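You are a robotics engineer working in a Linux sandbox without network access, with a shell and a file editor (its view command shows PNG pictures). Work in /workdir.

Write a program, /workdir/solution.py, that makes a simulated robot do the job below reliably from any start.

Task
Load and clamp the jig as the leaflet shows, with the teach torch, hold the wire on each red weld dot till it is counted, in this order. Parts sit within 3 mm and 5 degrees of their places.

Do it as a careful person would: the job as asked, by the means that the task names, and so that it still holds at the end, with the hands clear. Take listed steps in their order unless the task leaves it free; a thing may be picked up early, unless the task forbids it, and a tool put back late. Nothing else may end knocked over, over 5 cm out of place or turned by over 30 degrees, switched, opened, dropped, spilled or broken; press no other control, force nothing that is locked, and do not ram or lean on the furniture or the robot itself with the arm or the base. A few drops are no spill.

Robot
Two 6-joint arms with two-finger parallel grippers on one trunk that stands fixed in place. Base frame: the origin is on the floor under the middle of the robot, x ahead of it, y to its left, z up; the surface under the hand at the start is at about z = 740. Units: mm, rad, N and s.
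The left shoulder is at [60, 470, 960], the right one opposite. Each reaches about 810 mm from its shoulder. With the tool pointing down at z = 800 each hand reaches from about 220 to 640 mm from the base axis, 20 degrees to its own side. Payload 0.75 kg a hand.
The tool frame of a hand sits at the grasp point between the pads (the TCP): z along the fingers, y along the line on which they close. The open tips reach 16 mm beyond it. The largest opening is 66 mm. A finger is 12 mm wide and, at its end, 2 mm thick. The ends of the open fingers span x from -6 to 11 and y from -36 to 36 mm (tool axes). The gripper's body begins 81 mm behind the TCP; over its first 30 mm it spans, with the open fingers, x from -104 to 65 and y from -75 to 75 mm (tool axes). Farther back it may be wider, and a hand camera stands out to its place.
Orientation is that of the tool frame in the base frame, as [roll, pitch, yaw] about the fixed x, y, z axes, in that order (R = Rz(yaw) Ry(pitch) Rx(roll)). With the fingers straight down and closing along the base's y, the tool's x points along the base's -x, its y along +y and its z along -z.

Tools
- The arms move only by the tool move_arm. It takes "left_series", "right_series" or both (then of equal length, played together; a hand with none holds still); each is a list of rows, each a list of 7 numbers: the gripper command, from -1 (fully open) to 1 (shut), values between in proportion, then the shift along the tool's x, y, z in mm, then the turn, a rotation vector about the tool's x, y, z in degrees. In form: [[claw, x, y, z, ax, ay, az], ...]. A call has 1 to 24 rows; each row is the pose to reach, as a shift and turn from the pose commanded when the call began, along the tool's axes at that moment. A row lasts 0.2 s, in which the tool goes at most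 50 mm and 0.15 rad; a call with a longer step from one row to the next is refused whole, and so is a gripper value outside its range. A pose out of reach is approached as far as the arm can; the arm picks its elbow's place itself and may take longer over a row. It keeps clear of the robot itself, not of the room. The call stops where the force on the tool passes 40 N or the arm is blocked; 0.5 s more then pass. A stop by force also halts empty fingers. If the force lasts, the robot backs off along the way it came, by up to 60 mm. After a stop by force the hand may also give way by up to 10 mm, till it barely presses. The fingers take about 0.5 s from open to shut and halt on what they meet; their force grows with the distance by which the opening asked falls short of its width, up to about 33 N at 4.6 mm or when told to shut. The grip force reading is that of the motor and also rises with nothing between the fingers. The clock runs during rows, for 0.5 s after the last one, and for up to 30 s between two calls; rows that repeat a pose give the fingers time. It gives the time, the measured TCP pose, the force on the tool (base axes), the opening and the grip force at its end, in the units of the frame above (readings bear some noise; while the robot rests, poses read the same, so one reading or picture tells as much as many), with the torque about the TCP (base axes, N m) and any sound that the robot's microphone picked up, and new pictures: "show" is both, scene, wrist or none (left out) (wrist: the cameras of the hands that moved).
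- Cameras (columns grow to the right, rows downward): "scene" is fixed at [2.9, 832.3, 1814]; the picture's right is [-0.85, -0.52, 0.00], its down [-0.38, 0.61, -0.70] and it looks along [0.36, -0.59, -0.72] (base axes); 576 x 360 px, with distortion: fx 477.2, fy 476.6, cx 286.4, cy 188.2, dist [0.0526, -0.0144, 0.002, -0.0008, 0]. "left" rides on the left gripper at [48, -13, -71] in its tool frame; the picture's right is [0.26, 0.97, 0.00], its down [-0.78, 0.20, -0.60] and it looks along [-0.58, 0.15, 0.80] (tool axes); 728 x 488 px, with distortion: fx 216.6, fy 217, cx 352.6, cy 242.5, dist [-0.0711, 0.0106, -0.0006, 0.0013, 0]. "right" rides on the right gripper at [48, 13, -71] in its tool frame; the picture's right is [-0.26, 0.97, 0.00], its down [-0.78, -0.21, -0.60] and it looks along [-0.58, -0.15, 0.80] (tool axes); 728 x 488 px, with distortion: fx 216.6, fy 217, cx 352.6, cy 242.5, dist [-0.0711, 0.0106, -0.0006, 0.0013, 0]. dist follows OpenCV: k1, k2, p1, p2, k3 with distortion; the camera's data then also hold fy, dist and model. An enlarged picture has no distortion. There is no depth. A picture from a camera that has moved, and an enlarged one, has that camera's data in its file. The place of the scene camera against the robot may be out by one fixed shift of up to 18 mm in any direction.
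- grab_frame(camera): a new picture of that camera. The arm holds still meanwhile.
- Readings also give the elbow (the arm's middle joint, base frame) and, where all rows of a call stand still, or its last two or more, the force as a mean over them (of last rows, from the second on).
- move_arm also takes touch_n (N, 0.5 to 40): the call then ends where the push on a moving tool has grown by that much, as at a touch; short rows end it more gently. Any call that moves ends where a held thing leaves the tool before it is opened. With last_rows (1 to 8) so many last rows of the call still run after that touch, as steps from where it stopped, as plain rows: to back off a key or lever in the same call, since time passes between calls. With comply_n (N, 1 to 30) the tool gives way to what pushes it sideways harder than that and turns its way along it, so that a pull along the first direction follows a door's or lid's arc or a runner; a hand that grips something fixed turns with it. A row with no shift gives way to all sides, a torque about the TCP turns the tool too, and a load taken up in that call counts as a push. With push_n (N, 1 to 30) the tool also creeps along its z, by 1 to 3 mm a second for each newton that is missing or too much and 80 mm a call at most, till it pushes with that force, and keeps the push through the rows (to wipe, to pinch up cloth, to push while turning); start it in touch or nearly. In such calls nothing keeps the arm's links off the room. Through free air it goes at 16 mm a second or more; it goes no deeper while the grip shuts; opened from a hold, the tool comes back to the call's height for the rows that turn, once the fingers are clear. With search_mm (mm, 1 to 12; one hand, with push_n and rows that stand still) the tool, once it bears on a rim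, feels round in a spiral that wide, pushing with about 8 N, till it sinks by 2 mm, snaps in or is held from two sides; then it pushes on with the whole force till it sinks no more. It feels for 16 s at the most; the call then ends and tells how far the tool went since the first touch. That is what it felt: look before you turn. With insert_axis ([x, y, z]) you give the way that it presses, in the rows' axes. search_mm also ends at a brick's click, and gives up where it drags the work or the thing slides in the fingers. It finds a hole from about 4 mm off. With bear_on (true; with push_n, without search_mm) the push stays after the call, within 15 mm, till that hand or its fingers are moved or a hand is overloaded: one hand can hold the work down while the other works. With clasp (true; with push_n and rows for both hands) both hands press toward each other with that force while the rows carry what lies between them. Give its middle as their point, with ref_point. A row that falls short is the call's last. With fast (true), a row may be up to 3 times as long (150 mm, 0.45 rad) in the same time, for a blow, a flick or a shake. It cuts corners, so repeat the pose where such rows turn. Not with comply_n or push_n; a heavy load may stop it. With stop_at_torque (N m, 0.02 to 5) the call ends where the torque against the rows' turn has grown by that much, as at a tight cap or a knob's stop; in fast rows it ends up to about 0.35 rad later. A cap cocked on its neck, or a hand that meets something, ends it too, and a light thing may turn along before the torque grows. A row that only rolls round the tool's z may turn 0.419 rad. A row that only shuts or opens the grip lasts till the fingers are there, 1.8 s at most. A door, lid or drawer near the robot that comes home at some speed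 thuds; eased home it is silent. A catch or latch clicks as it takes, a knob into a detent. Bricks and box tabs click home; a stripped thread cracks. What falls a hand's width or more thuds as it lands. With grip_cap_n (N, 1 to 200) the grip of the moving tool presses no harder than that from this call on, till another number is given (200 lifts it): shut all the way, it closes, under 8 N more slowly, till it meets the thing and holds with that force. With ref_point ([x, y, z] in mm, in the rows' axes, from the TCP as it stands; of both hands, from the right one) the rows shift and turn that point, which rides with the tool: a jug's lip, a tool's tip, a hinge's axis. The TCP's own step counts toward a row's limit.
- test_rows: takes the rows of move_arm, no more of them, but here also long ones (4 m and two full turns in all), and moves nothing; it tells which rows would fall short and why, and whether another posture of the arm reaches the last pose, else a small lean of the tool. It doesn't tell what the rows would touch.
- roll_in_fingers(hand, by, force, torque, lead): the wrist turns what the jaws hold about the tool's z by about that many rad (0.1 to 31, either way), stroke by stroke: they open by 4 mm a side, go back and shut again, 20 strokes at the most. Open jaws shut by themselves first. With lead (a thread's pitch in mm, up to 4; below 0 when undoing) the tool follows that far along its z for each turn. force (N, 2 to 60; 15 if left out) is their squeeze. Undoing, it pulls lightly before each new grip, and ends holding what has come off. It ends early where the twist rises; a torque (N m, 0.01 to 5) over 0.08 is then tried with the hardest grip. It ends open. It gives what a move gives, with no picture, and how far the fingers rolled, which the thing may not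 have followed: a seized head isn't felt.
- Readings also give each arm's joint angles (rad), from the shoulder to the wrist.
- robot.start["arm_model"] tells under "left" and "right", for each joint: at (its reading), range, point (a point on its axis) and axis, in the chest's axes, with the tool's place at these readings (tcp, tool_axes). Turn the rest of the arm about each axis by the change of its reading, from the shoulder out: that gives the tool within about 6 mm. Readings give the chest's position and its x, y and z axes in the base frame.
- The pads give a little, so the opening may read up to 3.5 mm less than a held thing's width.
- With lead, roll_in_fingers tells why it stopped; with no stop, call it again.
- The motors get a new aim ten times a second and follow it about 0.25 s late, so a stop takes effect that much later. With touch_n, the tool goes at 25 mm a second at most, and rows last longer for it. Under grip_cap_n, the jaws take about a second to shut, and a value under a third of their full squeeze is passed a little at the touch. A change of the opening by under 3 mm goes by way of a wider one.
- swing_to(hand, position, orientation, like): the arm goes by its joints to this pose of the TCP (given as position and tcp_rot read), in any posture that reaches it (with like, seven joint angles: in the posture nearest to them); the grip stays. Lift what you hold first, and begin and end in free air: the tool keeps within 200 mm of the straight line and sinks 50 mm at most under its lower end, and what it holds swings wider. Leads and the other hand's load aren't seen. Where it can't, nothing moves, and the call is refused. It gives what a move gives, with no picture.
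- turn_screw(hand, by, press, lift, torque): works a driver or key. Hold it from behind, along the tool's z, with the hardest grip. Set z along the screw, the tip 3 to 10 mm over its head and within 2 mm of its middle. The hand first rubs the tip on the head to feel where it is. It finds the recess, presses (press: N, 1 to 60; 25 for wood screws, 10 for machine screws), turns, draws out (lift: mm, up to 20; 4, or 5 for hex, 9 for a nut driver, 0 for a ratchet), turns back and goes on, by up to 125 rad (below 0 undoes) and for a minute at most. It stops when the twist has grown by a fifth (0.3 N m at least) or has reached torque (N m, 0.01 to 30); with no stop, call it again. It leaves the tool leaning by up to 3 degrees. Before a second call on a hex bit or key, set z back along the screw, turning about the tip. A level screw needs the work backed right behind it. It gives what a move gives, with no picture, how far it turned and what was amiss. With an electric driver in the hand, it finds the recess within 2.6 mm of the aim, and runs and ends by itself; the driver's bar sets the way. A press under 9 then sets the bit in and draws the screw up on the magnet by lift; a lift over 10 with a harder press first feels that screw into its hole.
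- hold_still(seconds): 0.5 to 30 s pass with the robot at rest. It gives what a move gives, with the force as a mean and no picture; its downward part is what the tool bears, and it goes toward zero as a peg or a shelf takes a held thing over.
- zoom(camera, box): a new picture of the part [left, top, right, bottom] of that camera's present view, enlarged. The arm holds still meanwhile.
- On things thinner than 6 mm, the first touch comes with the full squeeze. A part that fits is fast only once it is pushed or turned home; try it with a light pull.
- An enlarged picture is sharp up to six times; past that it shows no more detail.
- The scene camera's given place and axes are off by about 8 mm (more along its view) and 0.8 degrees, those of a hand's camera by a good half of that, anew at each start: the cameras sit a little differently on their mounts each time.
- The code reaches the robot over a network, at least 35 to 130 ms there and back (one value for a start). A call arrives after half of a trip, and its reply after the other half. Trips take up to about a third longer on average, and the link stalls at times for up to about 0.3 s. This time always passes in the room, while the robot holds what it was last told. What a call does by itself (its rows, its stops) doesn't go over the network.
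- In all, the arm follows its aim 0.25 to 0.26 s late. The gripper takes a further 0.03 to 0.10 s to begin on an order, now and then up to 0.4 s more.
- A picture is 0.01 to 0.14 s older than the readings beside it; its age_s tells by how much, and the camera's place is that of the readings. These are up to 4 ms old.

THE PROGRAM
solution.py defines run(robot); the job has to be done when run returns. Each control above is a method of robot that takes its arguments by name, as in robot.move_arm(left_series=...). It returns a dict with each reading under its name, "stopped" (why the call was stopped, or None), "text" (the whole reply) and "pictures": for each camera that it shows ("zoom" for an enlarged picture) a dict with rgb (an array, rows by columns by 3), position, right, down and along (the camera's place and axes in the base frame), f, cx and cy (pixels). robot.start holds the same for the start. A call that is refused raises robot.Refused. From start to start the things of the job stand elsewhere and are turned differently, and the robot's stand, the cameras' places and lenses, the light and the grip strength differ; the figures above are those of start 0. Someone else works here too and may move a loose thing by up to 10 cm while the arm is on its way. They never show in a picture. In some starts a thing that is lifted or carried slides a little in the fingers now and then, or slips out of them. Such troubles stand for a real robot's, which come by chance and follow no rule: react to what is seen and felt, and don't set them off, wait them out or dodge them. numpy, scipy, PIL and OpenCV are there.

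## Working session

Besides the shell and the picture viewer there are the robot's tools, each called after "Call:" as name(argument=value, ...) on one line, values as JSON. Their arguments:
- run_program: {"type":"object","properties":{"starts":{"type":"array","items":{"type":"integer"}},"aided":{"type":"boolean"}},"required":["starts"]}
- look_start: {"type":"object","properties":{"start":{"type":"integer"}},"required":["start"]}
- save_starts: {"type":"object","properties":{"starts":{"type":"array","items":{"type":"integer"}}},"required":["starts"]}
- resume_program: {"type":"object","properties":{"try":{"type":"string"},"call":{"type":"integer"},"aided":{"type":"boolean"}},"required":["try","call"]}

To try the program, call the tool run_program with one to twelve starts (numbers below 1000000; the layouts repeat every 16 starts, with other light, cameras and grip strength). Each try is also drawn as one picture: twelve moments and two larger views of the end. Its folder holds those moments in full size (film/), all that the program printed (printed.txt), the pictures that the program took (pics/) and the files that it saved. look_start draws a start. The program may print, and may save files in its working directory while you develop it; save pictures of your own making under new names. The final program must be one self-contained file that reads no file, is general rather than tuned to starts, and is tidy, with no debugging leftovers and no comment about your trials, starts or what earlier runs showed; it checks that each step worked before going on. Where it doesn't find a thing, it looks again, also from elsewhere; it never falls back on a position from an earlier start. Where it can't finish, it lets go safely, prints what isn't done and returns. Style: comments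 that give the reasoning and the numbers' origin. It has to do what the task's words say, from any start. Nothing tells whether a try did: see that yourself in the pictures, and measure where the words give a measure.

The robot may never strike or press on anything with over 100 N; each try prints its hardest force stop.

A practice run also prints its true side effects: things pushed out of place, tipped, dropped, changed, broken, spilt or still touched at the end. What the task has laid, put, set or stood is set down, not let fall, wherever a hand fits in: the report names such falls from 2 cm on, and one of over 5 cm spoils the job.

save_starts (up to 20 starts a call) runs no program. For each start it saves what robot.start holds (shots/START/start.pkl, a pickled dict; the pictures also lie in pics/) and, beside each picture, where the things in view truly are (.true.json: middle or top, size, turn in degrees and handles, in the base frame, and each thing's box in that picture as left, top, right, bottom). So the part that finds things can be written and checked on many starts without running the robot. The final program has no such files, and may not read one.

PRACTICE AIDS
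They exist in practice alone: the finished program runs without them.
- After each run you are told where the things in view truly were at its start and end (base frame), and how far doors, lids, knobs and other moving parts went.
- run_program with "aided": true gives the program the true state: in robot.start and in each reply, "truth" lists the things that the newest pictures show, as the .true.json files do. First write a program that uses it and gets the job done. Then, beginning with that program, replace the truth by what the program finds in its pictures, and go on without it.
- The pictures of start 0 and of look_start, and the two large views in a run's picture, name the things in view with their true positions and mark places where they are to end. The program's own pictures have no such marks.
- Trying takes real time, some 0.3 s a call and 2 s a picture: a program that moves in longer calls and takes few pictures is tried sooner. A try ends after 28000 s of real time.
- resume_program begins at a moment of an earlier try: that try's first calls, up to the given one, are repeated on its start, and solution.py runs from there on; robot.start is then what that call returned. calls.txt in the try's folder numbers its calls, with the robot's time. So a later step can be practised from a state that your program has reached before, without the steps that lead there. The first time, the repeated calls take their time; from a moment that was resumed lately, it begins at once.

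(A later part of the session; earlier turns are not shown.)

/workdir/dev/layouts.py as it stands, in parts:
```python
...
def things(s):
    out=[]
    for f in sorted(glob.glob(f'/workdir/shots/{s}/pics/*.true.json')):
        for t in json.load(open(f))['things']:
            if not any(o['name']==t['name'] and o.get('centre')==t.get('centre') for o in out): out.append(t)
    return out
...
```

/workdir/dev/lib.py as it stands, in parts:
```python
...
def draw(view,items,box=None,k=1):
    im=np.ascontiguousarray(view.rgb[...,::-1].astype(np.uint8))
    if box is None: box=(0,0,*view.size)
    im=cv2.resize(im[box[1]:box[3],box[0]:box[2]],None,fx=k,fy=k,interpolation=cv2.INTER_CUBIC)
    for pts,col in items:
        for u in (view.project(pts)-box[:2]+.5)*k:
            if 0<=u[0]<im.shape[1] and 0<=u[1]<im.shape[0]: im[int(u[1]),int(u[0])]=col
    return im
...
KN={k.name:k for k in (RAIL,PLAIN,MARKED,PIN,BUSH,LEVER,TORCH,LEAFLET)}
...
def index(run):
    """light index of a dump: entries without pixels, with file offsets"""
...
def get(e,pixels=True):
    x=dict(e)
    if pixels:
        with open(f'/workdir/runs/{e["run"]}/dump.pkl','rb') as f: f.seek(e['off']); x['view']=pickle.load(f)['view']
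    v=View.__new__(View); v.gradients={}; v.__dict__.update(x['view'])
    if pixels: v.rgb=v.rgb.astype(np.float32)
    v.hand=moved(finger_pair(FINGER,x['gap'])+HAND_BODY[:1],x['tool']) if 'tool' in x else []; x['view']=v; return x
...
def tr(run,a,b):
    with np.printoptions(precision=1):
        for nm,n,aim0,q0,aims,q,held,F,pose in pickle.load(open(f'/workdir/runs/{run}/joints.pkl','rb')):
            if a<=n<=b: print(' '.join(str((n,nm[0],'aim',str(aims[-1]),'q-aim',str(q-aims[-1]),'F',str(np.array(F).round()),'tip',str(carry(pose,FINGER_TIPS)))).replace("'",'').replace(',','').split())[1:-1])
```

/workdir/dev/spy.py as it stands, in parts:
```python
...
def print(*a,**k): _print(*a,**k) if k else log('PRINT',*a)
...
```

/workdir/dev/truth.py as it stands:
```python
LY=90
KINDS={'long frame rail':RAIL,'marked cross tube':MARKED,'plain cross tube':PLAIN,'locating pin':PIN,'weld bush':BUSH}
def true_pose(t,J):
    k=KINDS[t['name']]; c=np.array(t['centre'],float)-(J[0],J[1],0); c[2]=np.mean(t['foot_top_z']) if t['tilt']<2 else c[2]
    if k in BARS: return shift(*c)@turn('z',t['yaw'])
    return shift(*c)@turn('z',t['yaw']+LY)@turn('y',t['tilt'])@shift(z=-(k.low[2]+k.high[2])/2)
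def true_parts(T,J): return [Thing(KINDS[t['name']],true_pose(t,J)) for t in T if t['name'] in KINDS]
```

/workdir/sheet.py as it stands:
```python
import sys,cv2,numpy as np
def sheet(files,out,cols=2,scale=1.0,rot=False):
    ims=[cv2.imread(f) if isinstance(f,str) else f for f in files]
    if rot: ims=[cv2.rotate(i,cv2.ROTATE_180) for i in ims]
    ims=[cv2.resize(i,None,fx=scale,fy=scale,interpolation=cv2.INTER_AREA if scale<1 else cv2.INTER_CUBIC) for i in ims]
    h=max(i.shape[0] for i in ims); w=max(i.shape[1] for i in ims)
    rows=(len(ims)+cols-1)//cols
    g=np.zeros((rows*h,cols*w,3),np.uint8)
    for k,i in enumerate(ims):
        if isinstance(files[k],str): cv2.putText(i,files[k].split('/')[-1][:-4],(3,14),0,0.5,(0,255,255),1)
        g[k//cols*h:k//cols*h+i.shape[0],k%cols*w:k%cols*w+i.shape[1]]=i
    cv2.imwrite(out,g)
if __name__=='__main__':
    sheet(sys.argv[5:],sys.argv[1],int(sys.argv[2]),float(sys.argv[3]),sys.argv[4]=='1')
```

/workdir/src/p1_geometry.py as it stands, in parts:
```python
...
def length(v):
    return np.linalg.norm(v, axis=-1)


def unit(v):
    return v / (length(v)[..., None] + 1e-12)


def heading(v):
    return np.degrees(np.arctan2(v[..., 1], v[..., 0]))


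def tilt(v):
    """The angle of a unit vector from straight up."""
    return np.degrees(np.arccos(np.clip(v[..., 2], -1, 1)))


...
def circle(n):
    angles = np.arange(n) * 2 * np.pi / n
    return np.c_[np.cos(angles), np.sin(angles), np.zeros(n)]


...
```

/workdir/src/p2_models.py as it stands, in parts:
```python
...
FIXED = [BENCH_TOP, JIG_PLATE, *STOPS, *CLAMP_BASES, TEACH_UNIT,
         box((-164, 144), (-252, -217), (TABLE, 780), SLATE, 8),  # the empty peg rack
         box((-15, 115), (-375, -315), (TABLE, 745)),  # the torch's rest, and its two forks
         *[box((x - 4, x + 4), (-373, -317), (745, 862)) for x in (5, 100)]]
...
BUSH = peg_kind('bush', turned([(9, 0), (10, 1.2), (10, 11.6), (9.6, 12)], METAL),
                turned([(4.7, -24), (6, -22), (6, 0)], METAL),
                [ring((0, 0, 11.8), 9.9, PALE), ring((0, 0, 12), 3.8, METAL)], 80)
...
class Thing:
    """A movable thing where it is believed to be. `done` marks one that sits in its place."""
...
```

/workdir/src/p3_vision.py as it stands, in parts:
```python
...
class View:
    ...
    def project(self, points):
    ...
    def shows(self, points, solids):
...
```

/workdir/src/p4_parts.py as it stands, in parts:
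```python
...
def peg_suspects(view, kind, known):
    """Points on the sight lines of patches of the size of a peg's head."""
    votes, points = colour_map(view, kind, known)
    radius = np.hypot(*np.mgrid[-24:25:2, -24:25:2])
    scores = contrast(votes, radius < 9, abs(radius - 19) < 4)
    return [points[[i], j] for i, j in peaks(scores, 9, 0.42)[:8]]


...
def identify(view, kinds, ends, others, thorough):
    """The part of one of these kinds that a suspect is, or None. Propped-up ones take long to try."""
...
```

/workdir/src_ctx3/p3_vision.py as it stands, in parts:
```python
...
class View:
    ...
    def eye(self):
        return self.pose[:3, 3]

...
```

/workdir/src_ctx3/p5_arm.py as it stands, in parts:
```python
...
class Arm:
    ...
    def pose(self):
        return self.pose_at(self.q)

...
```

```bash
cd /workdir && dev/lg 010_start13 | cut -c1-170 | head -90; cat dev/t3.py dev/scenes.py
```

```text
33 spot left cal(0.87 0.9) zooms 14 ra[-30 321]T[-.3 -.5 0] 1/0 ra[41 224]T[-1.7 .7 -.3] 0/0 ma[-133 416]T[-.6 -.1 1.4] 0/0 pl[-177 152]T[-344.6 -197.1 16] 8/0 bu[-141 -1
33 AIDED bush [76 -147 780]
33 AIDED pin [162 -150 777]
41 spot left cal(0.88 3.2) zooms 6 pl[169 347]T[.7 -2.2 -2.3] 1/0 ma[-184 159]T[.7 -1.3 -1.4] 1/0
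57 spot right cal(0.87 1.9) zooms 12 pi[167 -390]T[-1.1 .7 -.9] 0/0 pi[-21 -403]T[-1 .9 -2.2] 1/0 bu[-58 -290]T[-4.1 3.1 -11.4] 6/0
57 AIDED bush [-54 -293 764]
64 spot right cal(0.75 0.8) zooms 5
69 spot right cal(0.91 1.0) zooms 3
76 spot right cal(0.78 1.8) zooms 5
84 spot left cal(0.92 1.9) zooms 5
96 spot left cal(0.77 0.7) zooms 9
103 spot left cal(0.86 2.1) zooms 4
107 spot left cal(0.80 0.4) zooms 2
112 spot right cal(0.88 0.6) zooms 2
118 spot left cal(0.86 0.1) zooms 2
124 spot right cal(0.88 0.3) zooms 2 bu[168 -196]T[-.7 -.7 -.8] 81/80
124 MOVE bush [76 -147 780] tilt 0 r+20 -> [-105 -300 764] cost 8
127 examine cal(0.78 0.3) 0.94 moved 4.4 T[-1.7 .3 -4.2] 5/0
140 grip cal(0.74 0.5) 0.72/1 moved 1.6 [-105.3 -297.9 779.9] T[.4 3.3 -3.1] 3/3
144 MOVE rail [41 224 752] tilt 0 l+20@60 -> [58 0 768] cost 10
148 examine cal(0.84 1.1) 0.92 moved 2.4 T[.1 .4 .9] 0/0
161 grip cal(0.77 0.3) 0.94/1 moved 2.7 [55.1 2.2 790.3] T[.1 -.8 .3] 1/0
171 reach 10 [2.4 -2] [-29 52 60 -21 60 -109]
174 grip cal(0.78 0.3) 0.94/1 moved 5.1 [57.2 .4 773.1] T[.2 -.6 1.1] 2/0
180 examine cal(0.76 0.2) 0.92 moved 2.2 T[.4 -.1 1.2] 1/0
180 MOVE rail [-30 321 752] tilt 1 l-0@0 -> [-58 0 768] cost 2
183 examine cal(- 0.0) 0.84 moved 1.5 T[.1 -1.1 .5] 0/0
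195 reach 10 [2.7 1.5] [-12 31 106 -2 44 -5]
203 grip cal(0.83 0.9) 0.85/1 moved 1.2 [-58.3 -1.2 796.5] T[.7 -1.2 1] 1/0
213 grip cal(0.73 0.3) 0.88/1 moved 1.1 [-57.6 -.7 774.1] T[.4 -.7 1.1] 1/0
219 examine cal(0.81 0.2) 0.86 moved 1.6 T[-.1 -.4 .9] 0/0
219 MOVE marked tube [-184 159 751] tilt 1 l-0@0 -> [0 118 768] cost 1
223 examine cal(0.78 0.6) 0.95 moved 1.6 T[.5 -.9 -.2] 0/0
235 reach 10 [2.3 -1.6] [-46 24 121 -1 36 24]
242 grip cal(0.87 0.7) 0.94/1 moved 1.9 [-2.4 118.3 804] T[-.4 .3 0] 1/0
249 grip cal(0.85 0.5) 0.91/1 moved 0.6 [1.3 114.4 779.8] T[.3 .4 .3] 0/0
255 examine cal(0.84 0.2) 0.95 moved 0.8 T[-.4 0 .2] 0/0
255 MOVE plain tube [169 347 750] tilt 1 l+10@0 -> [0 0 768] cost 1
259 examine cal(0.83 0.2) 0.99 moved 3.6 T[-.2 .1 -.1] 0/0
270 grip cal(0.76 0.5) 0.94/1 moved 3.3 [2.2 -.6 805.6] T[.2 -.6 .6] 0/0
280 reach 10 [2.1 .5] [-45 56 45 1 77 136]
285 grip cal(0.72 0.3) 0.89/1 moved 0.4 [2.3 -3.5 785.5] T[.3 -.6 .6] 0/0
286 PUT FAILED
286 MOVE plain tube [2 -4 786] tilt 0 l+10@0 -> [0 0 768] cost 1
290 grip cal(0.77 0.4) 0.87/1 moved 0.2 [2.5 -2.9 813.8] T[.6 .1 .8] 1/0
298 grip cal(0.73 0.3) 0.87/1 moved 0.3 [-1.2 3 783.9] T[-.2 0 .4] 1/0
303 examine cal(0.75 0.3) 1.00 moved 0.6 T[.2 -.4 .5] 0/0
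303 MOVE marked tube [-133 416 754] tilt 0 l+10@0 -> [-195 -120 752] cost 11
308 examine cal(- 0.0) 0.99 moved 2.1 T[-.2 -1 -.3] 1/0
324 grip cal(- 0.0) 0.97/1 moved 0.2 [-194.4 -118.2 765.3] T[.6 -.2 .3] 0/0
330 MOVE marked tube [-195 -120 752] tilt 0 r+10@0 -> [0 -118 768] cost 1
335 examine cal(0.81 0.9) 0.99 moved 1.5 T[.3 -.3 -.1] 0/0
357 grip cal(0.69 0.4) 0.91/1 moved 1.4 [3.5 -115 813.4] T[.5 0 .4] 1/0
368 grip cal(0.64 0.1) 0.91/1 moved 0.3 [1.4 -116.4 780.1] T[.4 .6 .1] 0/0
373 examine cal(0.65 0.1) 1.00 moved 0.6 T[.2 .1 .2] 0/0
373 MOVE pin [162 -150 777] tilt 0 r+35 -> [-195 -90 777] cost 10
376 examine cal(- 0.0) 1.00 moved 1.1 T[.4 .2 -.9] 0/0
389 grip cal(0.86 0.5) 0.90/1 moved 1.1 [-192.8 -83.1 797.3] T[.2 .2 -.7] 2/2
399 reach 10 [7.3 9.3] [76 48 70 -31 77 -49]
399 PRINT Trying again: the right hand does not get to where it is sent.
405 spot right cal(0.89 0.5) zooms 1 pi[-159 -188]T[.1 .7 0] 80/83
405 MOVE pin [-159 -188 750] tilt 80 l+55 -> [0 118 784] cost 5
410 examine cal(0.82 0.3) 0.89 moved 2.4 T[-.2 -.5 -1.3] 82/83
429 grip cal(0.73 0.3) 0.68/31 moved 0.8 [2.1 117.4 839.1] T[-.6 -.5 -.9] 2/2
437 grip cal(0.71 0.5) 0.69/31 moved 1.5 [.5 118.2 807.9] T[.6 .2 -.1] 1/0
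442 examine cal(0.68 0.3) 0.91 moved 0.5 T[.3 .1 -.2] 0/0
442 MOVE pin [-21 -403 775] tilt 1 r+35 -> [0 0 784] cost 2
448 examine cal(0.78 0.9) 1.00 moved 2.3 T[.2 .6 -.3] 0/0
461 grip cal(0.73 0.7) 0.86/1 moved 2.3 [1.6 0 834.1] T[-.4 .2 .1] 1/0
469 grip cal(0.72 0.3) 0.82/1 moved 0.5 [.6 .3 809.7] T[-.5 .3 .2] 0/1
475 examine cal(0.73 0.3) 1.00 moved 0.8 T[-1 -.5 -.2] 3/0
475 MOVE pin [167 -390 776] tilt 0 r+28 -> [0 -118 784] cost 2
478 examine cal(0.63 0.7) 1.00 moved 1.1 T[-.2 0 -.8] 0/0
491 grip cal(0.75 0.7) 0.83/1 moved 1.1 [.9 -118 836.8] T[0 0 .3] 1/1
497 grip cal(- 0.0) 0.76/1 moved 0.5 [-.9 -119.6 801.5] T[.1 -.8 -.5] 1/1
502 examine cal(0.66 0.2) 0.98 moved 1.1 T[0 -.7 -1.1] 1/0
502 MOVE bush [168 -196 749] tilt 81 NONE
502 PRINT Trying again: no hand can get at the bush.
517 spot right cal(- 0.0) zooms 13
535 spot right cal(0.61 0.2) zooms 16
539 spot right cal(0.80 0.6) zooms 2
547 spot right cal(0.85 0.4) zooms 6
550 spot right cal(0.79 0.2) zooms 1 bu[168 -195]T[-.2 -.2 -1] 80/80
550 MOVE bush [168 -195 749] tilt 80 NONE
550 PRINT Trying again: no hand can get at the bush.
567 spot right cal(0.62 0.3) zooms 15
585 spot right cal(0.62 0.3) zooms 16
590 spot right cal(0.81 0.4) zooms 3
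602 spot right cal(0.84 0.6) zooms 10
605 spot right cal(0.80 0.2) zooms 1 bu[168 -195]T[-.4 -.4 -.7] 80/80
import sys; sys.path.insert(0,'/workdir/dev')
from scenes import *
class R: pass
def desc(m): 
    g=m.grip@shift(*FINGER_TIPS); return '%s%+.0f%s'%(m.arm.name[0],np.degrees(np.arctan2(-g[0,2],-g[2,2])),'@%.0f'%g[0,3] if m.part.kind in BARS and abs(g[0,3])>1 else '')
def world(s):
    v,T,J=scene(s); lf=Thing(LEAFLET,measure(v,LEAFLET,shift(245,205,740),[],shift(245,205,740),sigmas(20,30,2,.3,.5,4)).pose)
    r=R(); r.start=pickle.load(open(f'/workdir/shots/{s}/start.pkl','rb')); arms=[Arm(r,n) for n in('left','right')]
    for a in arms: a.shoulder=shift(*-J)@a.shoulder
    parts=true_parts(T,J); oth=[Thing(LEVER,lever_pose(q,100)) for q in QUADRANTS]+[Thing(TORCH,TORCH_AT_REST),lf]
    return arms,parts,oth
if __name__=='__main__':
  for s in map(int,sys.argv[1:]):
    arms,parts,oth=world(s)
    obs=lambda p:FIXED+sum([t.solids for t in parts+oth if t is not p],[])
    out=[]; t0=time.time()
    def go(p,slots):
        txt=''
        for i in range(4):
            m=plan_move(arms,p,slots,obs(p))
            if not m: txt+='FAIL'; break
            txt+=('(%.0f)'%m.cost if i==0 else ',')+desc(m); p.put(levelled(p.kind,m.target))
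            if (distance_between(p.kind,p.pose,slots[0])<4 if slots else p.pose[2,2]>.9): break
        return txt
    for p in parts:
        if p.kind is BUSH and abs(p.place[0])<95 and abs(p.place[1])<155: out.append('c'+go(p,[]))
    for i,(k,tg) in enumerate(SLOTS):
        c=[p for p in parts if p.kind is k and not p.done]
        if not c: continue
        p=min(c,key=lambda p:length(p.place-tg[:3,3])); out.append(k.name[:2]+go(p,[tg]+([SLOTS[1][1]] if i==0 else [])))
        p.put(tg); p.done=True
    print(s,' '.join(out),round(time.time()-t0),flush=True)
import sys; sys.path.insert(0,'/workdir/dev')
from lib import *
from layouts import things
def scene(s):
    T=things(s); J=np.array([t for t in T if t['name']=='small weld jig'][0]['centre']); J[2]=0
    v=View(pickle.load(open(f'/workdir/shots/{s}/start.pkl','rb'))['pictures']['scene']); v.pose=shift(*-J)@v.pose
    fit=match(v,JIG_OUTLINE,FIXED,[],v.pose,sigmas(10,10,12,.8,.8,.8)); v.pose=v.pose@inverse(to_pose(fit.step)); return v,T,J
if __name__=='__main__':
    ims=[]
    for s in range(16):
        v,T,J=scene(s); print(s,[(t['name'],np.array(t['centre'])-J,t['yaw'],t['size']) for t in T if t['name'] not in KINDS and 'clamp' not in t['name'] and 'jig' not in t['name'] and 'torch' not in t['name']])
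        xs,ys=np.arange(520,-320,-3.),np.arange(760,-700,-3.); im=np.ascontiguousarray(from_above(v,740,xs,ys)[0][...,::-1].astype(np.uint8))
        P=lambda x,y:(int((760-y)/3),int((520-x)/3))
        cv2.line(im,P(225,450),P(245,20),(0,0,255)); cv2.line(im,P(370,-90),P(370,-315),(0,0,255)); cv2.line(im,P(-215,700),P(-215,-700),(0,255,0)); cv2.putText(im,str(s),(3,14),0,.5,(0,255,255)); ims.append(im)
    sheet(ims,'/workdir/v/a.png',4)
```

```bash
cd /workdir && export OMP_NUM_THREADS=1 OPENBLAS_NUM_THREADS=1 && python3 -c "
import sys; sys.path.insert(0,'dev')
from lib import *
for a,b in ((162,171),(186,195),(271,280),(390,399)): tr('010_start13',a,b); print()
"
```

```text
162 l aim [ -29.4 51.6 59.4 -20.8 60.1 -109.4] q-aim [ 0.3 0.3 0.8 -0.1 -0.3 0.1] F [ 4. -3. 5.] tip [ 58.5 62. 783.4]
163 l aim [ -29.4 51.6 59.4 -21.3 60.2 -109.4] q-aim [ 0.2 0.5 0.8 0.3 -0.4 0.1] F [-10. 5. 2.] tip [ 57.2 61.2 781.1]
164 l aim [ -29.4 51.6 59.4 -21.3 60.2 -109.4] q-aim [ 0.2 0.6 0.7 0.2 -0.2 0.1] F [-10. 6. 3.] tip [ 57.1 61.1 780.9]
165 l aim [ -29.4 49.7 59.4 -21.3 60.2 -109.4] q-aim [ 0.2 2.4 0.8 0.1 -0.1 0.2] F [ 2. -1. -6.] tip [ 56.2 61.2 781. ]
166 l aim [ -29.4 49.7 59.4 -21.3 60.2 -109.4] q-aim [ 0.2 2.4 0.8 0.2 -0.1 0.1] F [ 3. -2. -6.] tip [ 56.3 61.1 781.3]
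167 l aim [ -29.4 49.7 59.4 -21.3 60.2 -109.4] q-aim [ 0.2 2.3 0.8 0.2 -0.1 0.1] F [ 3. -1. -6.] tip [ 56.2 61. 781.5]
168 l aim [ -29.4 49.7 59.4 -21.3 60.2 -109.4] q-aim [0.2 2.3 0.7 0.2 0. 0.1] F [ 4. -2. -6.] tip [ 56.1 60.9 781.8]
169 l aim [ -29.4 49.7 59.4 -21.3 60.2 -109.4] q-aim [0.1 2.3 0.7 0.3 0. 0.1] F [ 9. -4. -5.] tip [ 56.3 60.9 782. ]
170 l aim [ -29.4 49.7 59.4 -21.3 60.2 -109.4] q-aim [ 0.1 2.3 0.7 0.4 -0. 0.1] F [ 8. -4. -5.] tip [ 56.3 60.9 782.3]
171 l aim [ -29.4 49.7 59.4 -21.3 60.2 -109.4] q-aim [ 0.1 2.2 0.8 0.2 -0.1 0.2] F [ 8. -3. -5.] tip [ 56.3 60.8 782.5]

186 l aim [-11.7 30.5 106.4 -2.3 43.2 -5.1] q-aim [-0.1 0.5 -0.4 0.1 0.4 0. ] F [-0. -0. 5.] tip [-25.3 319.8 751.1]
187 l aim [-11.7 27.7 106.4 -2.3 43.2 -5.1] q-aim [-0.1 2.5 -0.4 0.2 0.4 -0. ] F [ 9. -3. -8.] tip [-22.4 319.7 756.8]
188 l aim [-11.7 30.4 106.4 -2.3 43.2 -5.1] q-aim [-0. 0.4 -0.4 0.2 0.3 0.1] F [-1. -1. 3.] tip [-24.2 320. 752.8]
189 l aim [-11.9 30.4 106.4 -2.3 43.2 -5.1] q-aim [ 0.1 0.5 -0.3 0.2 0. 0.1] F [ 4. -0. 5.] tip [-24.1 320. 751.9]
190 l aim [-11.9 30.4 106.4 -2.3 43.6 -5.1] q-aim [ 0.1 0.6 -0.3 0.3 0. -0.1] F [-3. 2. 3.] tip [-25.6 320.3 751.2]
191 l aim [-11.9 30.4 106.4 -2.3 43.6 -5.1] q-aim [ 0.1 0.6 -0.2 0.3 -0. -0.1] F [-2. 1. 3.] tip [-25.8 320.1 751.1]
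192 l aim [-11.9 30.4 106.4 -2.3 43.6 -5.1] q-aim [ 0.1 0.7 -0.3 0.3 0.1 0. ] F [-2. 2. 3.] tip [-25.9 320.2 751. ]
193 l aim [-11.9 28.1 106.4 -2.3 43.6 -5.1] q-aim [ 0.1 2.1 -0.1 0. -0. 0. ] F [15. -2. -7.] tip [-24.7 319.5 755.5]
194 l aim [-11.9 30.4 106.4 -2.3 43.6 -5.1] q-aim [ 0.1 0.4 -0.1 0.1 0.3 -0.1] F [-6. 1. 4.] tip [-27.5 319.9 751.8]
195 l aim [-11.9 30.4 106.4 -2.3 43.3 -5.1] q-aim [ 0.1 0.5 -0.1 0.1 0.6 -0.1] F [-4. 1. 4.] tip [-27.4 319.9 751.7]

271 l aim [-44.6 55.6 45.5 0.6 76.4 136.1] q-aim [-0.1 0.5 0.9 0. -0.1 0.1] F [-21. 21. 0.] tip [ -3.8 0.2 798. ]
272 l aim [-44.6 55.6 45.1 1.1 76.7 135.6] q-aim [-0.1 1. -0. 0. 0.4 0.3] F [-17. 17. 1.] tip [ -0.8 0.8 799.8]
273 l aim [-44.9 53.1 45.4 0.8 76.2 135.6] q-aim [ 0.1 2.9 0.5 -0.1 -0.1 0.2] F [ 24. -23. -4.] tip [ -1.5 -2.2 801.3]
274 l aim [-44.9 53.1 45.4 1.1 76.4 135.6] q-aim [ 0.1 2.7 0.5 -0.2 0.1 0.1] F [-3. 3. -6.] tip [ -1.7 -1.2 803.7]
275 l aim [-44.9 55.7 45.4 1.1 76.4 135.9] q-aim [ 0.1 0.8 0.5 0.1 -0. -0.1] F [-17. 19. 0.] tip [ -2.3 0.2 796.7]
276 l aim [-44.6 53.2 45.4 0.8 76.4 135.9] q-aim [-0. 3.4 0.2 0. 0.2 0.1] F [-4. 2. -9.] tip [ -1.9 0.1 797.9]
277 l aim [-44.9 53.2 45.4 0.8 76.4 135.9] q-aim [ 0.2 3.4 -0.1 0.1 0.3 0.1] F [-3. 3. -7.] tip [ -1.1 -0.6 799.4]
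278 l aim [-44.9 53.2 45.4 0.8 76.4 135.9] q-aim [ 0.2 3.3 0.1 -0. 0.2 0.1] F [ 6. -6. -6.] tip [ -1.3 -0.8 800. ]
279 l aim [-44.9 53.2 45.4 0.8 76.4 135.9] q-aim [0.2 3.2 0.1 0.1 0.2 0.1] F [ 7. -6. -6.] tip [ -1.2 -1. 800.4]
280 l aim [-44.9 53.2 45.4 0.8 76.4 135.9] q-aim [ 0.2 3.2 0.1 -0. 0.2 0.2] F [ 6. -7. -6.] tip [ -1. -1.2 800.9]

390 r aim [ 76.1 47.5 70.1 -31. 76.7 -49.7] q-aim [-0.1 0.2 -0.7 0.4 0.2 -0.2] F [ -2. -11. 7.] tip [-191.2 -83.3 800.2]
391 r aim [ 76.1 47.5 70.1 -31. 77.2 -49.7] q-aim [-0.1 0.2 -0.8 0.4 0.2 0.1] F [ -4. -17. 5.] tip [-191.8 -84.6 800.7]
392 r aim [ 76.1 47.5 70.1 -31. 77.2 -50.4] q-aim [-0.1 0.2 -0.8 0.4 0.3 0.8] F [2. 9. 6.] tip [-191.8 -84.7 801. ]
393 r aim [ 76.1 47.5 70.1 -31. 77.2 -50.4] q-aim [-0.1 0.2 -0.6 0.3 0.1 0.8] F [2. 8. 6.] tip [-191.8 -84.7 800.9]
394 r aim [ 76.1 47.5 70.1 -31. 77.2 -50.4] q-aim [-0.1 0.2 -0.7 0.3 0.1 0.8] F [1. 2. 6.] tip [-191.7 -84.5 800.7]
395 r aim [ 76.1 47.5 70.1 -31. 77.2 -50.4] q-aim [-0.1 0.2 -0.6 0.3 -0.1 0.9] F [ 5. 22. 7.] tip [-191.6 -84.2 800.2]
396 r aim [ 76.1 47.5 70.1 -31. 77.2 -50.4] q-aim [-0.1 0.2 -0.6 0.3 -0.1 0.8] F [ 3. 12. 6.] tip [-191.6 -84.2 800.3]
397 r aim [ 76.1 47.5 70.1 -31. 77.2 -50.4] q-aim [-0.1 0.2 -0.6 0.3 -0.1 0.8] F [ 4. 12. 6.] tip [-191.6 -84.2 800.3]
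398 r aim [ 76.1 47.5 70.1 -31. 77.2 -50.4] q-aim [-0.1 0.1 -0.5 0.3 -0.1 0.8] F [1. 3. 6.] tip [-191.6 -84.3 800.4]
399 r aim [ 76.1 47.5 70.1 -31. 77.2 -50.4] q-aim [-0.1 0.1 -0.4 0.4 -0.4 1. ] F [ 3. 17. 6.] tip [-191.8 -84.2 800. ]
```

```bash
cd /workdir && for s in 0 6; do dev/lg 010_start$s | grep -n -A14 -m1 "lever" | cut -c1-260; echo; done
```

```text
121:175 lever (1, 1) cal(0.89 0.8) 104.1 0.71 [100.0, 100.0]
122-185 !! move_arm stopped in row 6 (right hand): the force on the tool passed its limit at 40 N (the readings are from after the stop); the commanded pose is now the measured one stops so far: 1, the hardest at 40 N | stopped in row 6 (right hand): the force
123-190 lever (1, 1) cal(0.83 0.7) 102.4 0.81 [99.9, 100.0]
124-213 lever (1, 1) cal(0.87 0.4) 45.5 0.88 [41.4, 100.0, 100.0]
125-224 !! move_arm None heard: click | stops so far: 1, the hardest at 40 N
126-229 lever (1, 1) cal(0.87 0.3) 3.9 1.00 [-0.0, 100.0]
127-245 reach 10 [8.3 -1.9] [45 53 52 -17 34 -152]
128-245 PRINT Trying again: the right hand does not get to where it is sent.
129-251 lever (1, 1) cal(0.78 0.3) 4.5 1.00 [0.0, 100.0]
130-261 !! move_arm stopped in row 5 (right hand): the force on the tool passed its limit at 40 N (the readings are from after the stop); the commanded pose is now the measured one stops so far: 2, the hardest at 40 N | stopped in row 5 (right hand): the force
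131-266 lever (1, 1) cal(0.80 0.2) 4.4 1.00 [-0.0, 100.0]
132-276 !! move_arm stopped in row 5 (right hand): the force on the tool passed its limit at 40 N (the readings are from after the stop); the commanded pose is now the measured one stops so far: 3, the hardest at 40 N | stopped in row 5 (right hand): the force
133-281 lever (1, 1) cal(0.78 0.6) 6.7 0.81 [-0.0, 100.0]
134-293 !! move_arm stopped in row 5 (left hand): the force on the tool passed its limit at 40 N (the readings are from after the stop); the commanded pose is now the measured one stops so far: 4, the hardest at 40 N | stopped in row 5 (left hand): the force o
135-299 lever (1, 1) cal(0.89 0.2) 4.1 0.96 [-0.0, 100.0, 100.0]

9:43 lever (1, 1) cal(0.88 0.3) 104.4 0.81 [100.0, 100.0]
10-57 reach 9 [1 -3.4] [45 60 50 -54 36 86]
11-66 lever (1, 1) cal(0.91 0.1) 41.8 0.92 [36.5, 100.0]
12-79 !! move_arm stopped in row 14 (right hand): the force on the tool passed its limit at 40 N (the readings are from after the stop); the commanded pose is now the measured one heard: click | stops so far: 1, the hardest at 40 N | stopped in row 14 (right h
13-84 lever (1, 1) cal(0.83 0.6) 6.7 0.81 [-0.0, 100.0]
14-95 !! move_arm stopped in row 5 (right hand): the force on the tool passed its limit at 40 N (the readings are from after the stop); the commanded pose is now the measured one stops so far: 2, the hardest at 40 N | stopped in row 5 (right hand): the force o
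15-100 lever (1, 1) cal(0.86 0.6) 3.7 1.00 [-0.0, 100.0]
16-114 !! move_arm stopped in row 4 (right hand): the force on the tool passed its limit at 40 N (the readings are from after the stop); the commanded pose is now the measured one stops so far: 3, the hardest at 40 N | stopped in row 4 (right hand): the force 
17-119 lever (1, 1) cal(0.89 0.2) 4.7 1.00 [-0.0, 100.0]
18-135 !! move_arm stopped in row 4 (right hand): the force on the tool passed its limit at 40 N (the readings are from after the stop); the commanded pose is now the measured one stops so far: 4, the hardest at 40 N | stopped in row 4 (right hand): the force 
19-141 lever (1, 1) cal(0.84 0.2) 3.6 0.98 [-0.0, 100.0]
20-151 !! move_arm stopped in row 4 (right hand): the force on the tool passed its limit at 40 N (the readings are from after the stop); the commanded pose is now the measured one stops so far: 5, the hardest at 40 N | stopped in row 4 (right hand): the force 
21-158 lever (1, 1) cal(0.85 0.6) 6.8 0.79 [-0.0, 100.0]
22-176 reach 10 [3.3 4.6] [43 58 51 -44 30 -126]
23-176 PRINT Trying again: the right hand does not get to where it is sent.
```

```bash
cd /workdir && export OMP_NUM_THREADS=1 OPENBLAS_NUM_THREADS=1 && python3 -c "
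import sys; sys.path.insert(0,'dev')
from lib import *
tr('010_start0',183,188); print(); tr('010_start0',206,211); print(); tr('010_start0',222,228);print(); tr('010_start6',77,83)
"
```

```text
183 r aim [ 52.3 59.7 48. -55.1 41.5 96. ] q-aim [-0. 0.2 0.5 0.1 -0. -1.1] F [ -8. -11. 6.] tip [105. 42.8 829.5]
184 r aim [ 52.3 59.7 48. -55.1 41.5 96. ] q-aim [ 0. 0.2 0.6 -0.1 -0. -0.8] F [ -8. -11. 6.] tip [105.1 42.7 829.5]
185 r aim [ 50.3 55. 55. -26.9 37.9 56.1] q-aim [ 1.3 2.9 -2.6 -27.4 -0.4 36.9] F [-14. -20. 1.] tip [102.7 42.8 829.7]
186 r aim [ 51.6 57.8 52.4 -54.3 37.6 93.1] q-aim [ 0.1 0.3 -0.7 0. 0.6 0.2] F [-11. -13. 2.] tip [103.2 43.2 830.1]
187 r aim [ 51.6 50.1 48.1 -47. 43.8 83.5] q-aim [ 0.1 2.3 -0.4 -0.7 0.9 1.4] F [-0. -1. -8.] tip [105.7 42.8 909.2]
188 r aim [ 47. 37.2 62.1 -4.6 45. 136.7] q-aim [ 0.2 1.7 -0.5 -0.8 0.1 1.1] F [19. 22. -0.] tip [ 35.2 35.7 922.8]

206 l aim [-52.5 58.1 49.1 60.2 42.5 -96.4] q-aim [ 0.1 1.9 0.9 -0.1 -0.1 0.8] F [-1. 3. -0.] tip [103.9 41. 827.6]
207 l aim [-49.9 54.7 54.8 28.3 39.7 -53.1] q-aim [ 0.4 0.1 0.6 0.5 -1.1 -1.9] F [-5. 11. -0.] tip [ 68.6 40.4 810.1]
208 l aim [-49.9 54.7 54.8 28.3 39.7 -53.1] q-aim [ 0.1 0.4 0.6 0. -0. -0.3] F [-7. 9. 4.] tip [ 63.6 41.5 804.1]
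209 l aim [-49.9 48.2 51. 24.5 47.9 -48.1] q-aim [ 0.1 3.3 0.8 -0.3 -0.2 0.3] F [-1. 1. -8.] tip [ 61.3 42.6 854.7]
210 l aim [-49.9 47. 51. 25. 48. -48.4] q-aim [ 0.1 3. 0.9 -0.1 -0.3 0. ] F [ 9. -11. -6.] tip [ 64.1 42.1 871.3]
211 l aim [ -46.9 36.2 59.5 6. 51.3 -133.4] q-aim [-0.1 3.2 -0.2 0.3 0.4 -0. ] F [ 16. -18. -2.] tip [ 29.9 53.7 925.3]

222 l aim [-47.4 60.9 48.7 48.9 29.7 106.6] q-aim [ 0.2 0.5 0.4 0. 0. -0.5] F [ 6. -7. 4.] tip [134.8 40.4 815.1]
223 l aim [-47.4 60.9 48.7 48.9 29.7 106.6] q-aim [ 0.2 0.5 0.5 0.1 -0. -0.6] F [ 6. -7. 5.] tip [134.8 40.4 815.1]
224 l aim [-51.1 52.9 57.3 60.5 33.5 104.9] q-aim [ 0.6 3.4 0. -0.8 -0.6 -1.2] F [ 21. -20. -13.] tip [107.2 41.2 829.7]
225 l aim [-51.1 52.9 57.3 60.5 33.5 104.9] q-aim [ 0.2 3.4 -0.1 -0.7 0.2 0.5] F [ 9. -9. -9.] tip [104.2 40. 829.7]
226 l aim [-51.1 47.1 54.3 50.6 38.5 116.8] q-aim [ 0.1 3.2 1.2 0.2 -0.6 -0.3] F [ 0. 1. -9.] tip [103.2 37.9 897.1]
227 l aim [-56.2 36.8 63.8 39.1 48.2 139.1] q-aim [ 0.1 3. 0.2 0.2 -0.5 -0.7] F [ 15. -22. -3.] tip [ 24.1 38.6 925.5]
228 l aim [-56.2 36.8 63.8 39.1 48.2 139.1] q-aim [ 0.1 3. 0.2 0.2 -0.5 -0.8] F [ 14. -21. -3.] tip [ 24. 38.7 925.6]

77 r aim [ 41.3 59.4 45.3 -38.6 27.4 -123. ] q-aim [-0.1 3.2 0.3 0.9 0.4 -0.7] F [-5. -6. -2.] tip [132.6 44.1 816.6]
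78 r aim [ 41.3 59.4 45.3 -38.6 27.4 -123. ] q-aim [-0.1 3.1 0.3 0.9 0.4 -0.6] F [-5. -4. -2.] tip [132.5 44.1 816.8]
79 r aim [ 44.3 54.2 51.9 -44.8 32.7 -125.8] q-aim [-0.8 3.7 0. 1. -1.7 0.7] F [ -9. -10. -2.] tip [108.9 43.6 827.9]
80 r aim [ 43.6 57.9 52. -43.8 30.9 -125. ] q-aim [-0. -0. 0. -0.5 -0.3 0.2] F [4. 4. 0.] tip [109.6 44.2 828.8]
81 r aim [ 43.8 49.5 48.2 -37. 37.5 -134. ] q-aim [-0.2 1.4 1.3 0.3 -0.9 -0.3] F [ 1. -0. -8.] tip [110.1 46.5 915.9]
82 r aim [ 30.3 34.9 69.3 15.7 35.7 -146.5] q-aim [-0.2 1.5 -0.1 1.1 -0.1 -1.4] F [19. 12. -4.] tip [ 82.7 -30.1 926.6]
83 r aim [ 30.3 34.9 69.3 15.7 35.7 -146.5] q-aim [-0.2 1.4 -0.1 1. -0.2 -1.2] F [19. 12. -3.] tip [ 82.7 -30.2 926.7]
```

```bash
cd /workdir && ls shots | tr '\n' ' '; export OMP_NUM_THREADS=1 OPENBLAS_NUM_THREADS=1 && python3 - <<'E'
import sys; sys.path.insert(0,'dev')
from lib import *
from layouts import things
for s in sorted(int(x) for x in os.listdir('shots')):
    T=things(s); J=[t for t in T if t['name']=='small weld jig']
    if not J: continue
    J=np.array(J[0]['centre'])*(1,1,0)
    n=sum(t['name'] in KINDS for t in T)
    for t in T:
        if t['name'] in KINDS and t['tilt']>3: print(s,n,t['name'],np.array(t['centre'])-J,{k:v for k,v in t.items() if k not in('name','centre','box')})
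E
cat dev/b_id.py dev/b_sus.py
```

```text
0 1 10 11 12 13 14 15 2 3 4 5 6 7 8 9 1 11 weld bush [  6.  40. 765.] {'size': [20.0, 20.0, 36.0], 'yaw': 87.0, 'tilt': 80, 'foot_top_z': [750.0, 779.0]}
2 12 weld bush [  20. -283.  749.] {'size': [20.0, 20.0, 36.0], 'yaw': 161.0, 'tilt': 80, 'foot_top_z': [732.0, 765.0]}
10 12 weld bush [145. -76. 749.] {'size': [20.0, 20.0, 36.0], 'yaw': 106.0, 'tilt': 80, 'foot_top_z': [732.0, 765.0]}
11 12 weld bush [ 191. -118.  749.] {'size': [20.0, 20.0, 36.0], 'yaw': -4.0, 'tilt': 80, 'foot_top_z': [734.0, 763.0]}
13 12 weld bush [ 168. -201.  749.] {'size': [20.0, 20.0, 36.0], 'yaw': 0.0, 'tilt': 80, 'foot_top_z': [732.0, 765.0]}
import sys; sys.path.insert(0,'/workdir/dev'); from b_sus import *
from layouts import things
def bench(runs,out,per=5):
    rng=np.random.default_rng(0); R=[]
    for run,nmax in runs:
        I=[e for e in index(run) if e['tag']=='zoom' and e['n']<nmax]; cnt=collections.Counter(); nf=0
        for j in rng.permutation(len(I)):
            e=I[j]; d=get(e,False); v=d['view']; T=true_parts(things(int(run.split('start')[1])%16) if run in ('010_start0','010_start2','010_start6') else d['truth'],d['J']); known=FIXED+[x for n,p in d['things'] if KN[n] not in BARS+PEGS for x in Thing(KN[n],p).solids]; jobs=[]
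            for t in T:
                key=(t.kind.name,*t.place.round()); oth=known+[x for o in T if o is not t for x in o.solids]; b=t.solids[0].points
                if (cnt[key]>=per and e['side']!='scene') or distance_between(t.kind,t.pose,rested(t.kind,t.pose))>3 or tilt(unit(v.eye-t.place))>62 or v.shows(b[b[:,2]>b[:,2].mean()],oth).mean()<(.7 if t.kind is RAIL else .9): continue
                if t.kind in BARS and t.place[2]>760: continue
                cnt[key]+=1; a=(carry(t.pose,[t.kind.high*(x,0,1) for x in(-1,1)]) if t.kind in BARS else anchor(t)[None]); a=a+rng.normal(0,2,3)+rng.normal(0,1.5,a.shape)
                jobs.append((t,[PLAIN,MARKED] if t.kind in(PLAIN,MARKED) else [t.kind],a,oth))
            c=v.on_level([v.size/2],765)
            if nf<25 and all(min(x.distance(c[0]) for x in t.solids)>35 for t in T):
                nf+=1; oth=known+[x for o in T for x in o.solids]; jobs.append((None,[BUSH],c,oth))
                if nf%3==0: jobs+=[(None,[PIN],c,oth),(None,[PLAIN,MARKED],c+np.outer((-44,44),circle(7)[nf%7]),oth)]
            if jobs: v=get(e)['view']
            for t,kinds,a,oth in jobs:
                t0=time.time(); p=identify(v,kinds,a,oth,False); f=identify.fit; k=p.kind if p else t.kind if t else kinds[0]
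                f.pose=settled(v,k,f.pose); R.append(dict(run=run,n=e['n'],cls=(t.kind.name[:4]+('L' if t.pose[2,2]<.9 else '') if t else 'F'+kinds[0].name[:4]),ok=bool(p),share=f.share,err=distance_between(k,f.pose,t.pose)+50*(k is not t.kind) if t else 0,t=time.time()-t0,pose=f.pose,kind=k.name,side=e['side'],true=t.pose if t else None))
    pickle.dump(R,open(out,'wb'))
def report(R):
    for c in sorted({r['cls'] for r in R}):
        X=[r for r in R if r['cls']==c]; print(c,len(X),'ok',sum(r['ok'] for r in X),'bad',sum(r['ok'] and r['err']>5 for r in X),'share',np.percentile([r['share'] for r in X],[0,10,50,90,100]),'err',np.percentile([r['err'] for r in X],[50,90]),'t %.1f'%np.mean([r['t'] for r in X]))
def crops(X,cols=6,sz=230):
    ims=[]
    for r in X:
        v=at(r['run'],r['n'])['view']; k=KN[r['kind']]; u=v.project(carry(r['pose'],k.points)); c=((u.min(0)+u.max(0))/2).astype(int); h=int(min(np.ptp(u,axis=0).max()*.7+10,v.size[1]/2-1)); c=np.clip(c,h,v.size-h)
        pts=v.contour(carry_outline(r['pose'],k.outline),moved(k.solids,r['pose']))[:,0]; im=draw(v,[(pts,(255,0,255))] if len(pts) else [],(*(c-h),*(c+h)),sz/2/h); im=cv2.resize(im,(sz,sz))
        cv2.putText(im,'%s:%d %s %.2f %.0f %d'%(r['run'][9:],r['n'],r['cls'],r['share'],r['err'],r['ok']),(2,12),0,.42,(0,255,255)); ims.append(im)
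    sheet(ims,'/workdir/v/a.png',cols,1)
if __name__=='__main__':
    if sys.argv[1]=='a': bench([('010_start0',330),('010_start2',470),('010_start9',80)],'/tmp/ida.pkl')
    if sys.argv[1]=='b': bench([('010_start6',200),('010_start10',250),('010_start13',700)],'/tmp/idb.pkl')
    if sys.argv[1]=='r':
        R=sum([pickle.load(open(f'/tmp/id{x}.pkl','rb')) for x in 'ab'],[]); report(R); crops([r for r in R if (r['ok'] if r['cls'][0]=='F' else not r['ok'] or r['err']>5)][int(sys.argv[2])::int(sys.argv[3])][:24])
import sys; sys.path.insert(0,'/workdir/dev'); from lib import *
import collections
def anchor(t): return carry(t.pose,(0,0,{PIN:10,BUSH:9}.get(t.kind,12.5)))
def score(v,T,known,S,tag,miss):
    for grp in ([RAIL],[PLAIN,MARKED],[PIN],[BUSH]):
        k=grp[0]; sus=(bar_suspects if k in BARS else peg_suspects)(v,k,known); used=set(); P=[t for t in T if t.kind in grp]
        for t in P:
            a=anchor(t); p=v.eye+(a-v.eye)*(765-v.eye[2])/(a-v.eye)[2]; hit=[i for i,e in enumerate(sus) if length(e.mean(0)-p)<(22 if k in BARS else 12)]; used|=set(hit)
            b=t.solids[0].points; vis=v.shows(b[b[:,2]>b[:,2].mean()],FIXED+known+[x for o in T if o is not t for x in o.solids]).mean()>.8 and tilt(unit(v.eye-a))<58
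            if vis: S[k.name[:4]+' n']+=1; S[k.name[:4]+' hit']+=bool(hit); miss+=[] if hit else [(tag,k.name[:2],*t.place[:2].round().astype(int).tolist())]
        S[k.name[:4]+' false']+=len(sus)-len(used); FAL.extend((k.name[:2],tag,sus[i].mean(0)) for i in range(len(sus)) if i not in used); known=known+[x for t in P for x in t.solids]
    S['views']+=1
FAL=[]
if __name__=='__main__':
    S=collections.Counter(); miss=[]; t0=time.time()
    for s in (0,2,6,9,10,13):
        I=[e for e in index(f'010_start{s}') if e['tag']=='look_at' and e['n']<(80 if s==9 else 200)]
        for e in I[:12]:
            d=get(e); known=[x for n,p in d['things'] if KN[n] not in BARS+PEGS for x in Thing(KN[n],p).solids]
            score(d['view'],true_parts(d['truth'],d['J']),known,S,'%d:%d'%(s,e['n']),miss)
    print(dict(S),(time.time()-t0)/S['views']); print(*miss); print([(f[1],*f[2][:2].astype(int).tolist()) for f in FAL if f[0]=='bu'][::4])
```

Call:
save_starts(starts=[17,18,26,27,29,33,34,42,43,45])

```text
shots/17: start.pkl, pics/000_scene.true.json, pics/000_right.true.json, pics/000_left.true.json
shots/18: start.pkl, pics/000_scene.true.json, pics/000_right.true.json, pics/000_left.true.json
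shots/26: start.pkl, pics/000_scene.true.json, pics/000_right.true.json, pics/000_left.true.json
shots/27: start.pkl, pics/000_scene.true.json, pics/000_right.true.json, pics/000_left.true.json
shots/29: start.pkl, pics/000_scene.true.json, pics/000_right.true.json, pics/000_left.true.json
shots/33: start.pkl, pics/000_scene.true.json, pics/000_right.true.json, pics/000_left.true.json
shots/34: start.pkl, pics/000_scene.true.json, pics/000_right.true.json, pics/000_left.true.json
shots/42: start.pkl, pics/000_scene.true.json, pics/000_right.true.json, pics/000_left.true.json
shots/43: start.pkl, pics/000_scene.true.json, pics/000_right.true.json, pics/000_left.true.json
shots/45: start.pkl, pics/000_scene.true.json, pics/000_right.true.json, pics/000_left.true.json
```

```bash
cd /workdir && export OMP_NUM_THREADS=1 OPENBLAS_NUM_THREADS=1 && cat > dev/lying.py <<'E'
import sys; sys.path.insert(0,'/workdir/dev')
from lib import *
C={1:(6,40,765),2:(20,-283,749),10:(145,-76,749),13:(168,-201,749)}
def cases(s,most=10):
    out=[]; eyes=[]
    for e in index(f'010_start{s}'):
        if e['tag']!='zoom' or e['side']=='scene': continue
        d=get(e,False); v=d['view']; c=np.array(C[s],float)
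        if d['J'] is not None and not any(t['name']=='weld bush' and length(np.array(t['centre'])-d['J']*(1,1,0)-c)<3 for t in d['truth']): continue
        known=FIXED+[x for n,p in d['things'] if KN[n] is not BUSH for x in Thing(KN[n],p).solids]
        if v.shows(c+circle(8)*16+(0,0,6),known).mean()>.85 and tilt(unit(v.eye-c))<60 and all(length(v.eye-x)>30 for x in eyes): out.append((e,known)); eyes.append(v.eye)
    return out[:most]
if __name__=='__main__':
    ims=[]
    for s in C:
        X=cases(s,6); print(s,len(X))
        for e,known in X:
            v=get(e)['view']; c=np.array(C[s],float); u=v.project(c).astype(int); h=int(min(32*v.focal[0]/length(v.eye-c),240)); u=np.clip(u,h,v.size-h)
            im=cv2.resize(draw(v,[],(*(u-h),*(u+h))),(200,200)); cv2.putText(im,'%d:%d d%d t%d'%(s,e['n'],length(v.eye-c),tilt(unit(v.eye-c))),(2,12),0,.42,(0,255,255)); ims.append(im)
    sheet(ims,'/workdir/v/a.png',6,1)
E
python3 dev/lying.py
```

```text
1 1
2 4
10 6
13 6
```

View /workdir/v/a.png

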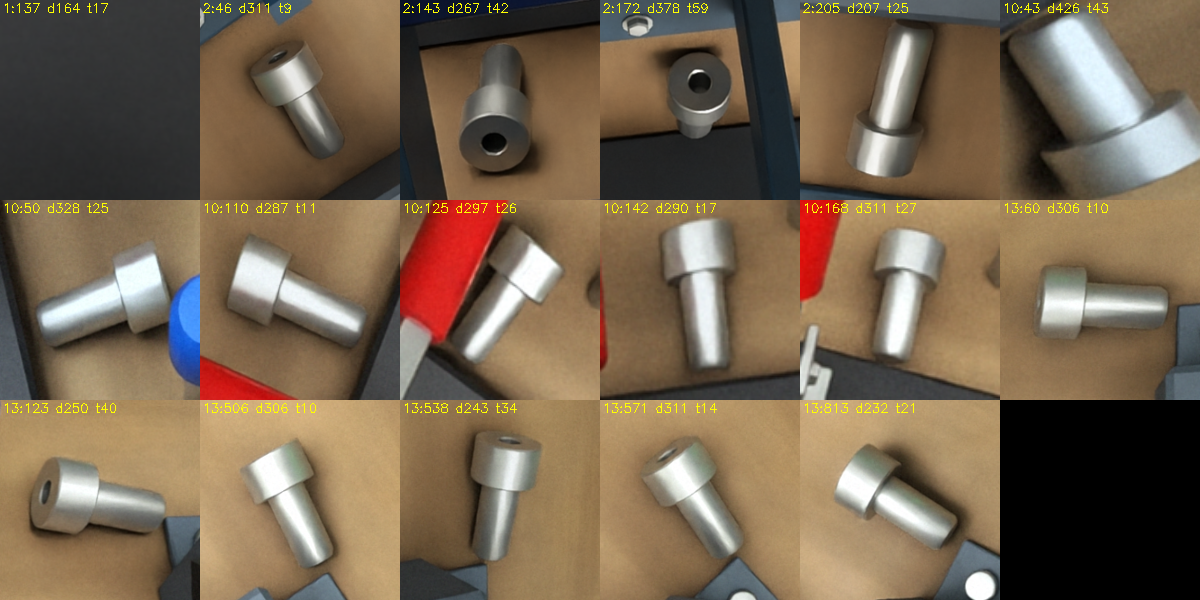

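```bash
cd /workdir && export OMP_NUM_THREADS=1 OPENBLAS_NUM_THREADS=1 && python3 - <<'E'
import sys; sys.path.insert(0,'dev')
from lib import *
from layouts import things
for s in (17, 33, 18, 34, 26, 42, 27, 43, 29, 45):
    T=things(s); J=[t for t in T if t['name']=='small weld jig']
    if not J: continue
    J=np.array(J[0]['centre'])*(1,1,0)
    print(s,sum(t['name'] in KINDS for t in T),[(t['name'],(np.array(t['centre'])-J).tolist(),t['yaw'],t['tilt']) for t in T if t['name'] in KINDS and t['tilt']>3])
E
```

```text
17 11 [('weld bush', [6.0, 40.0, 765.0], 87.0, 80)]
33 12 [('weld bush', [6.0, 40.0, 765.0], 87.0, 80)]
18 12 [('weld bush', [20.0, -283.0, 749.0], 161.0, 80)]
34 12 [('weld bush', [20.0, -283.0, 749.0], 161.0, 80)]
26 11 []
42 11 []
27 12 [('weld bush', [191.0, -118.0, 749.0], -4.0, 80)]
43 12 [('weld bush', [191.0, -118.0, 749.0], -4.0, 80)]
29 12 [('weld bush', [168.0, -201.0, 749.0], 0.0, 80)]
45 12 [('weld bush', [168.0, -201.0, 749.0], 0.0, 80)]
```

```bash
cd /workdir && export OMP_NUM_THREADS=1 OPENBLAS_NUM_THREADS=1 && cat > dev/b_ly.py <<'E'
from lying import *
for s in (2,10,13):
    I=index(f'010_start{s}')
    for e,known in cases(s,8):
        v=get(e)['view']; c=np.array(C[s],float)
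        w=get([x for x in I if x['n']<e['n'] and x['tag']!='zoom'][-1])['view']
        loose=[x for x in known if x not in FIXED]
        p=w.eye+(c-w.eye)*(765-w.eye[2])/(c-w.eye)[2]
        sus=[x for x in peg_suspects(w,BUSH,loose) if length(x[0]-p)<25]
        t0=time.time(); r=identify(v,[BUSH],sus[0] if sus else p[None],known,False); f=identify.fit
        print(s,e['n'],'t%d'%tilt(unit(v.eye-c)),'sus',[ (x[0]-p)[:2].round() for x in sus],'share %.2f'%f.share,bool(r),(r or f).pose[:3,3],'%.0f %.0f'%(heading(f.pose[:3,2]),tilt(f.pose[:3,2])),'%.1f'%(time.time()-t0))
E
cd dev; python3 b_ly.py
```

```text
2 46 t9 sus [] share 0.67 True [  19.27 -287.01  749.73] -94 80 0.2
2 143 t42 sus [] share 0.67 True [  18.67 -288.12  749.73] -94 80 0.2
2 172 t59 sus [] share 0.76 True [  21.   -287.34  749.73] -95 80 0.2
2 205 t25 sus [] share 0.40 False [  20.89 -276.27  748.63] -77 179 0.2
10 43 t43 sus [] share 0.22 False [140.71 -73.83 751.45] -164 80 0.2
10 50 t25 sus [array([8., 1.])] share 0.73 True [150.85 -76.7  749.73] 2 81 0.2
10 110 t11 sus [array([10., -2.])] share 0.60 True [150.96 -72.86 749.73] 6 80 0.2
10 125 t26 sus [array([ 9., -4.])] share 0.73 True [150.78 -75.71 749.73] 1 81 0.2
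10 142 t17 sus [array([10.,  2.])] share 0.60 True [151.21 -75.28 749.73] 13 80 0.2
10 168 t27 sus [array([13.,  0.])] share 0.52 False [153.11 -72.11 748.98] 13 80 0.2
13 60 t10 sus [array([-1.,  7.])] share 0.66 True [ 167.61 -195.42  749.73] 84 80 0.2
13 123 t40 sus [array([3., 4.])] share 0.73 True [ 168.15 -195.4   749.73] 84 80 0.2
13 506 t10 sus [] share 0.80 True [ 165.71 -195.95  749.73] 84 80 0.2
13 538 t34 sus [array([2., 5.])] share 0.68 True [ 167.94 -194.94  749.73] 84 80 0.2
13 571 t14 sus [] share 0.68 True [ 167.88 -195.61  749.73] 84 81 0.2
13 813 t21 sus [array([-1., 11.])] share 0.59 True [ 167.71 -195.37  749.73] 85 88 0.2
13 841 t13 sus [array([-1.,  9.])] share 0.75 True [ 167.23 -195.29  749.73] 84 80 0.2
13 850 t46 sus [array([5., 6.])] share 0.74 True [ 168.24 -195.12  749.73] 84 81 0.2
```

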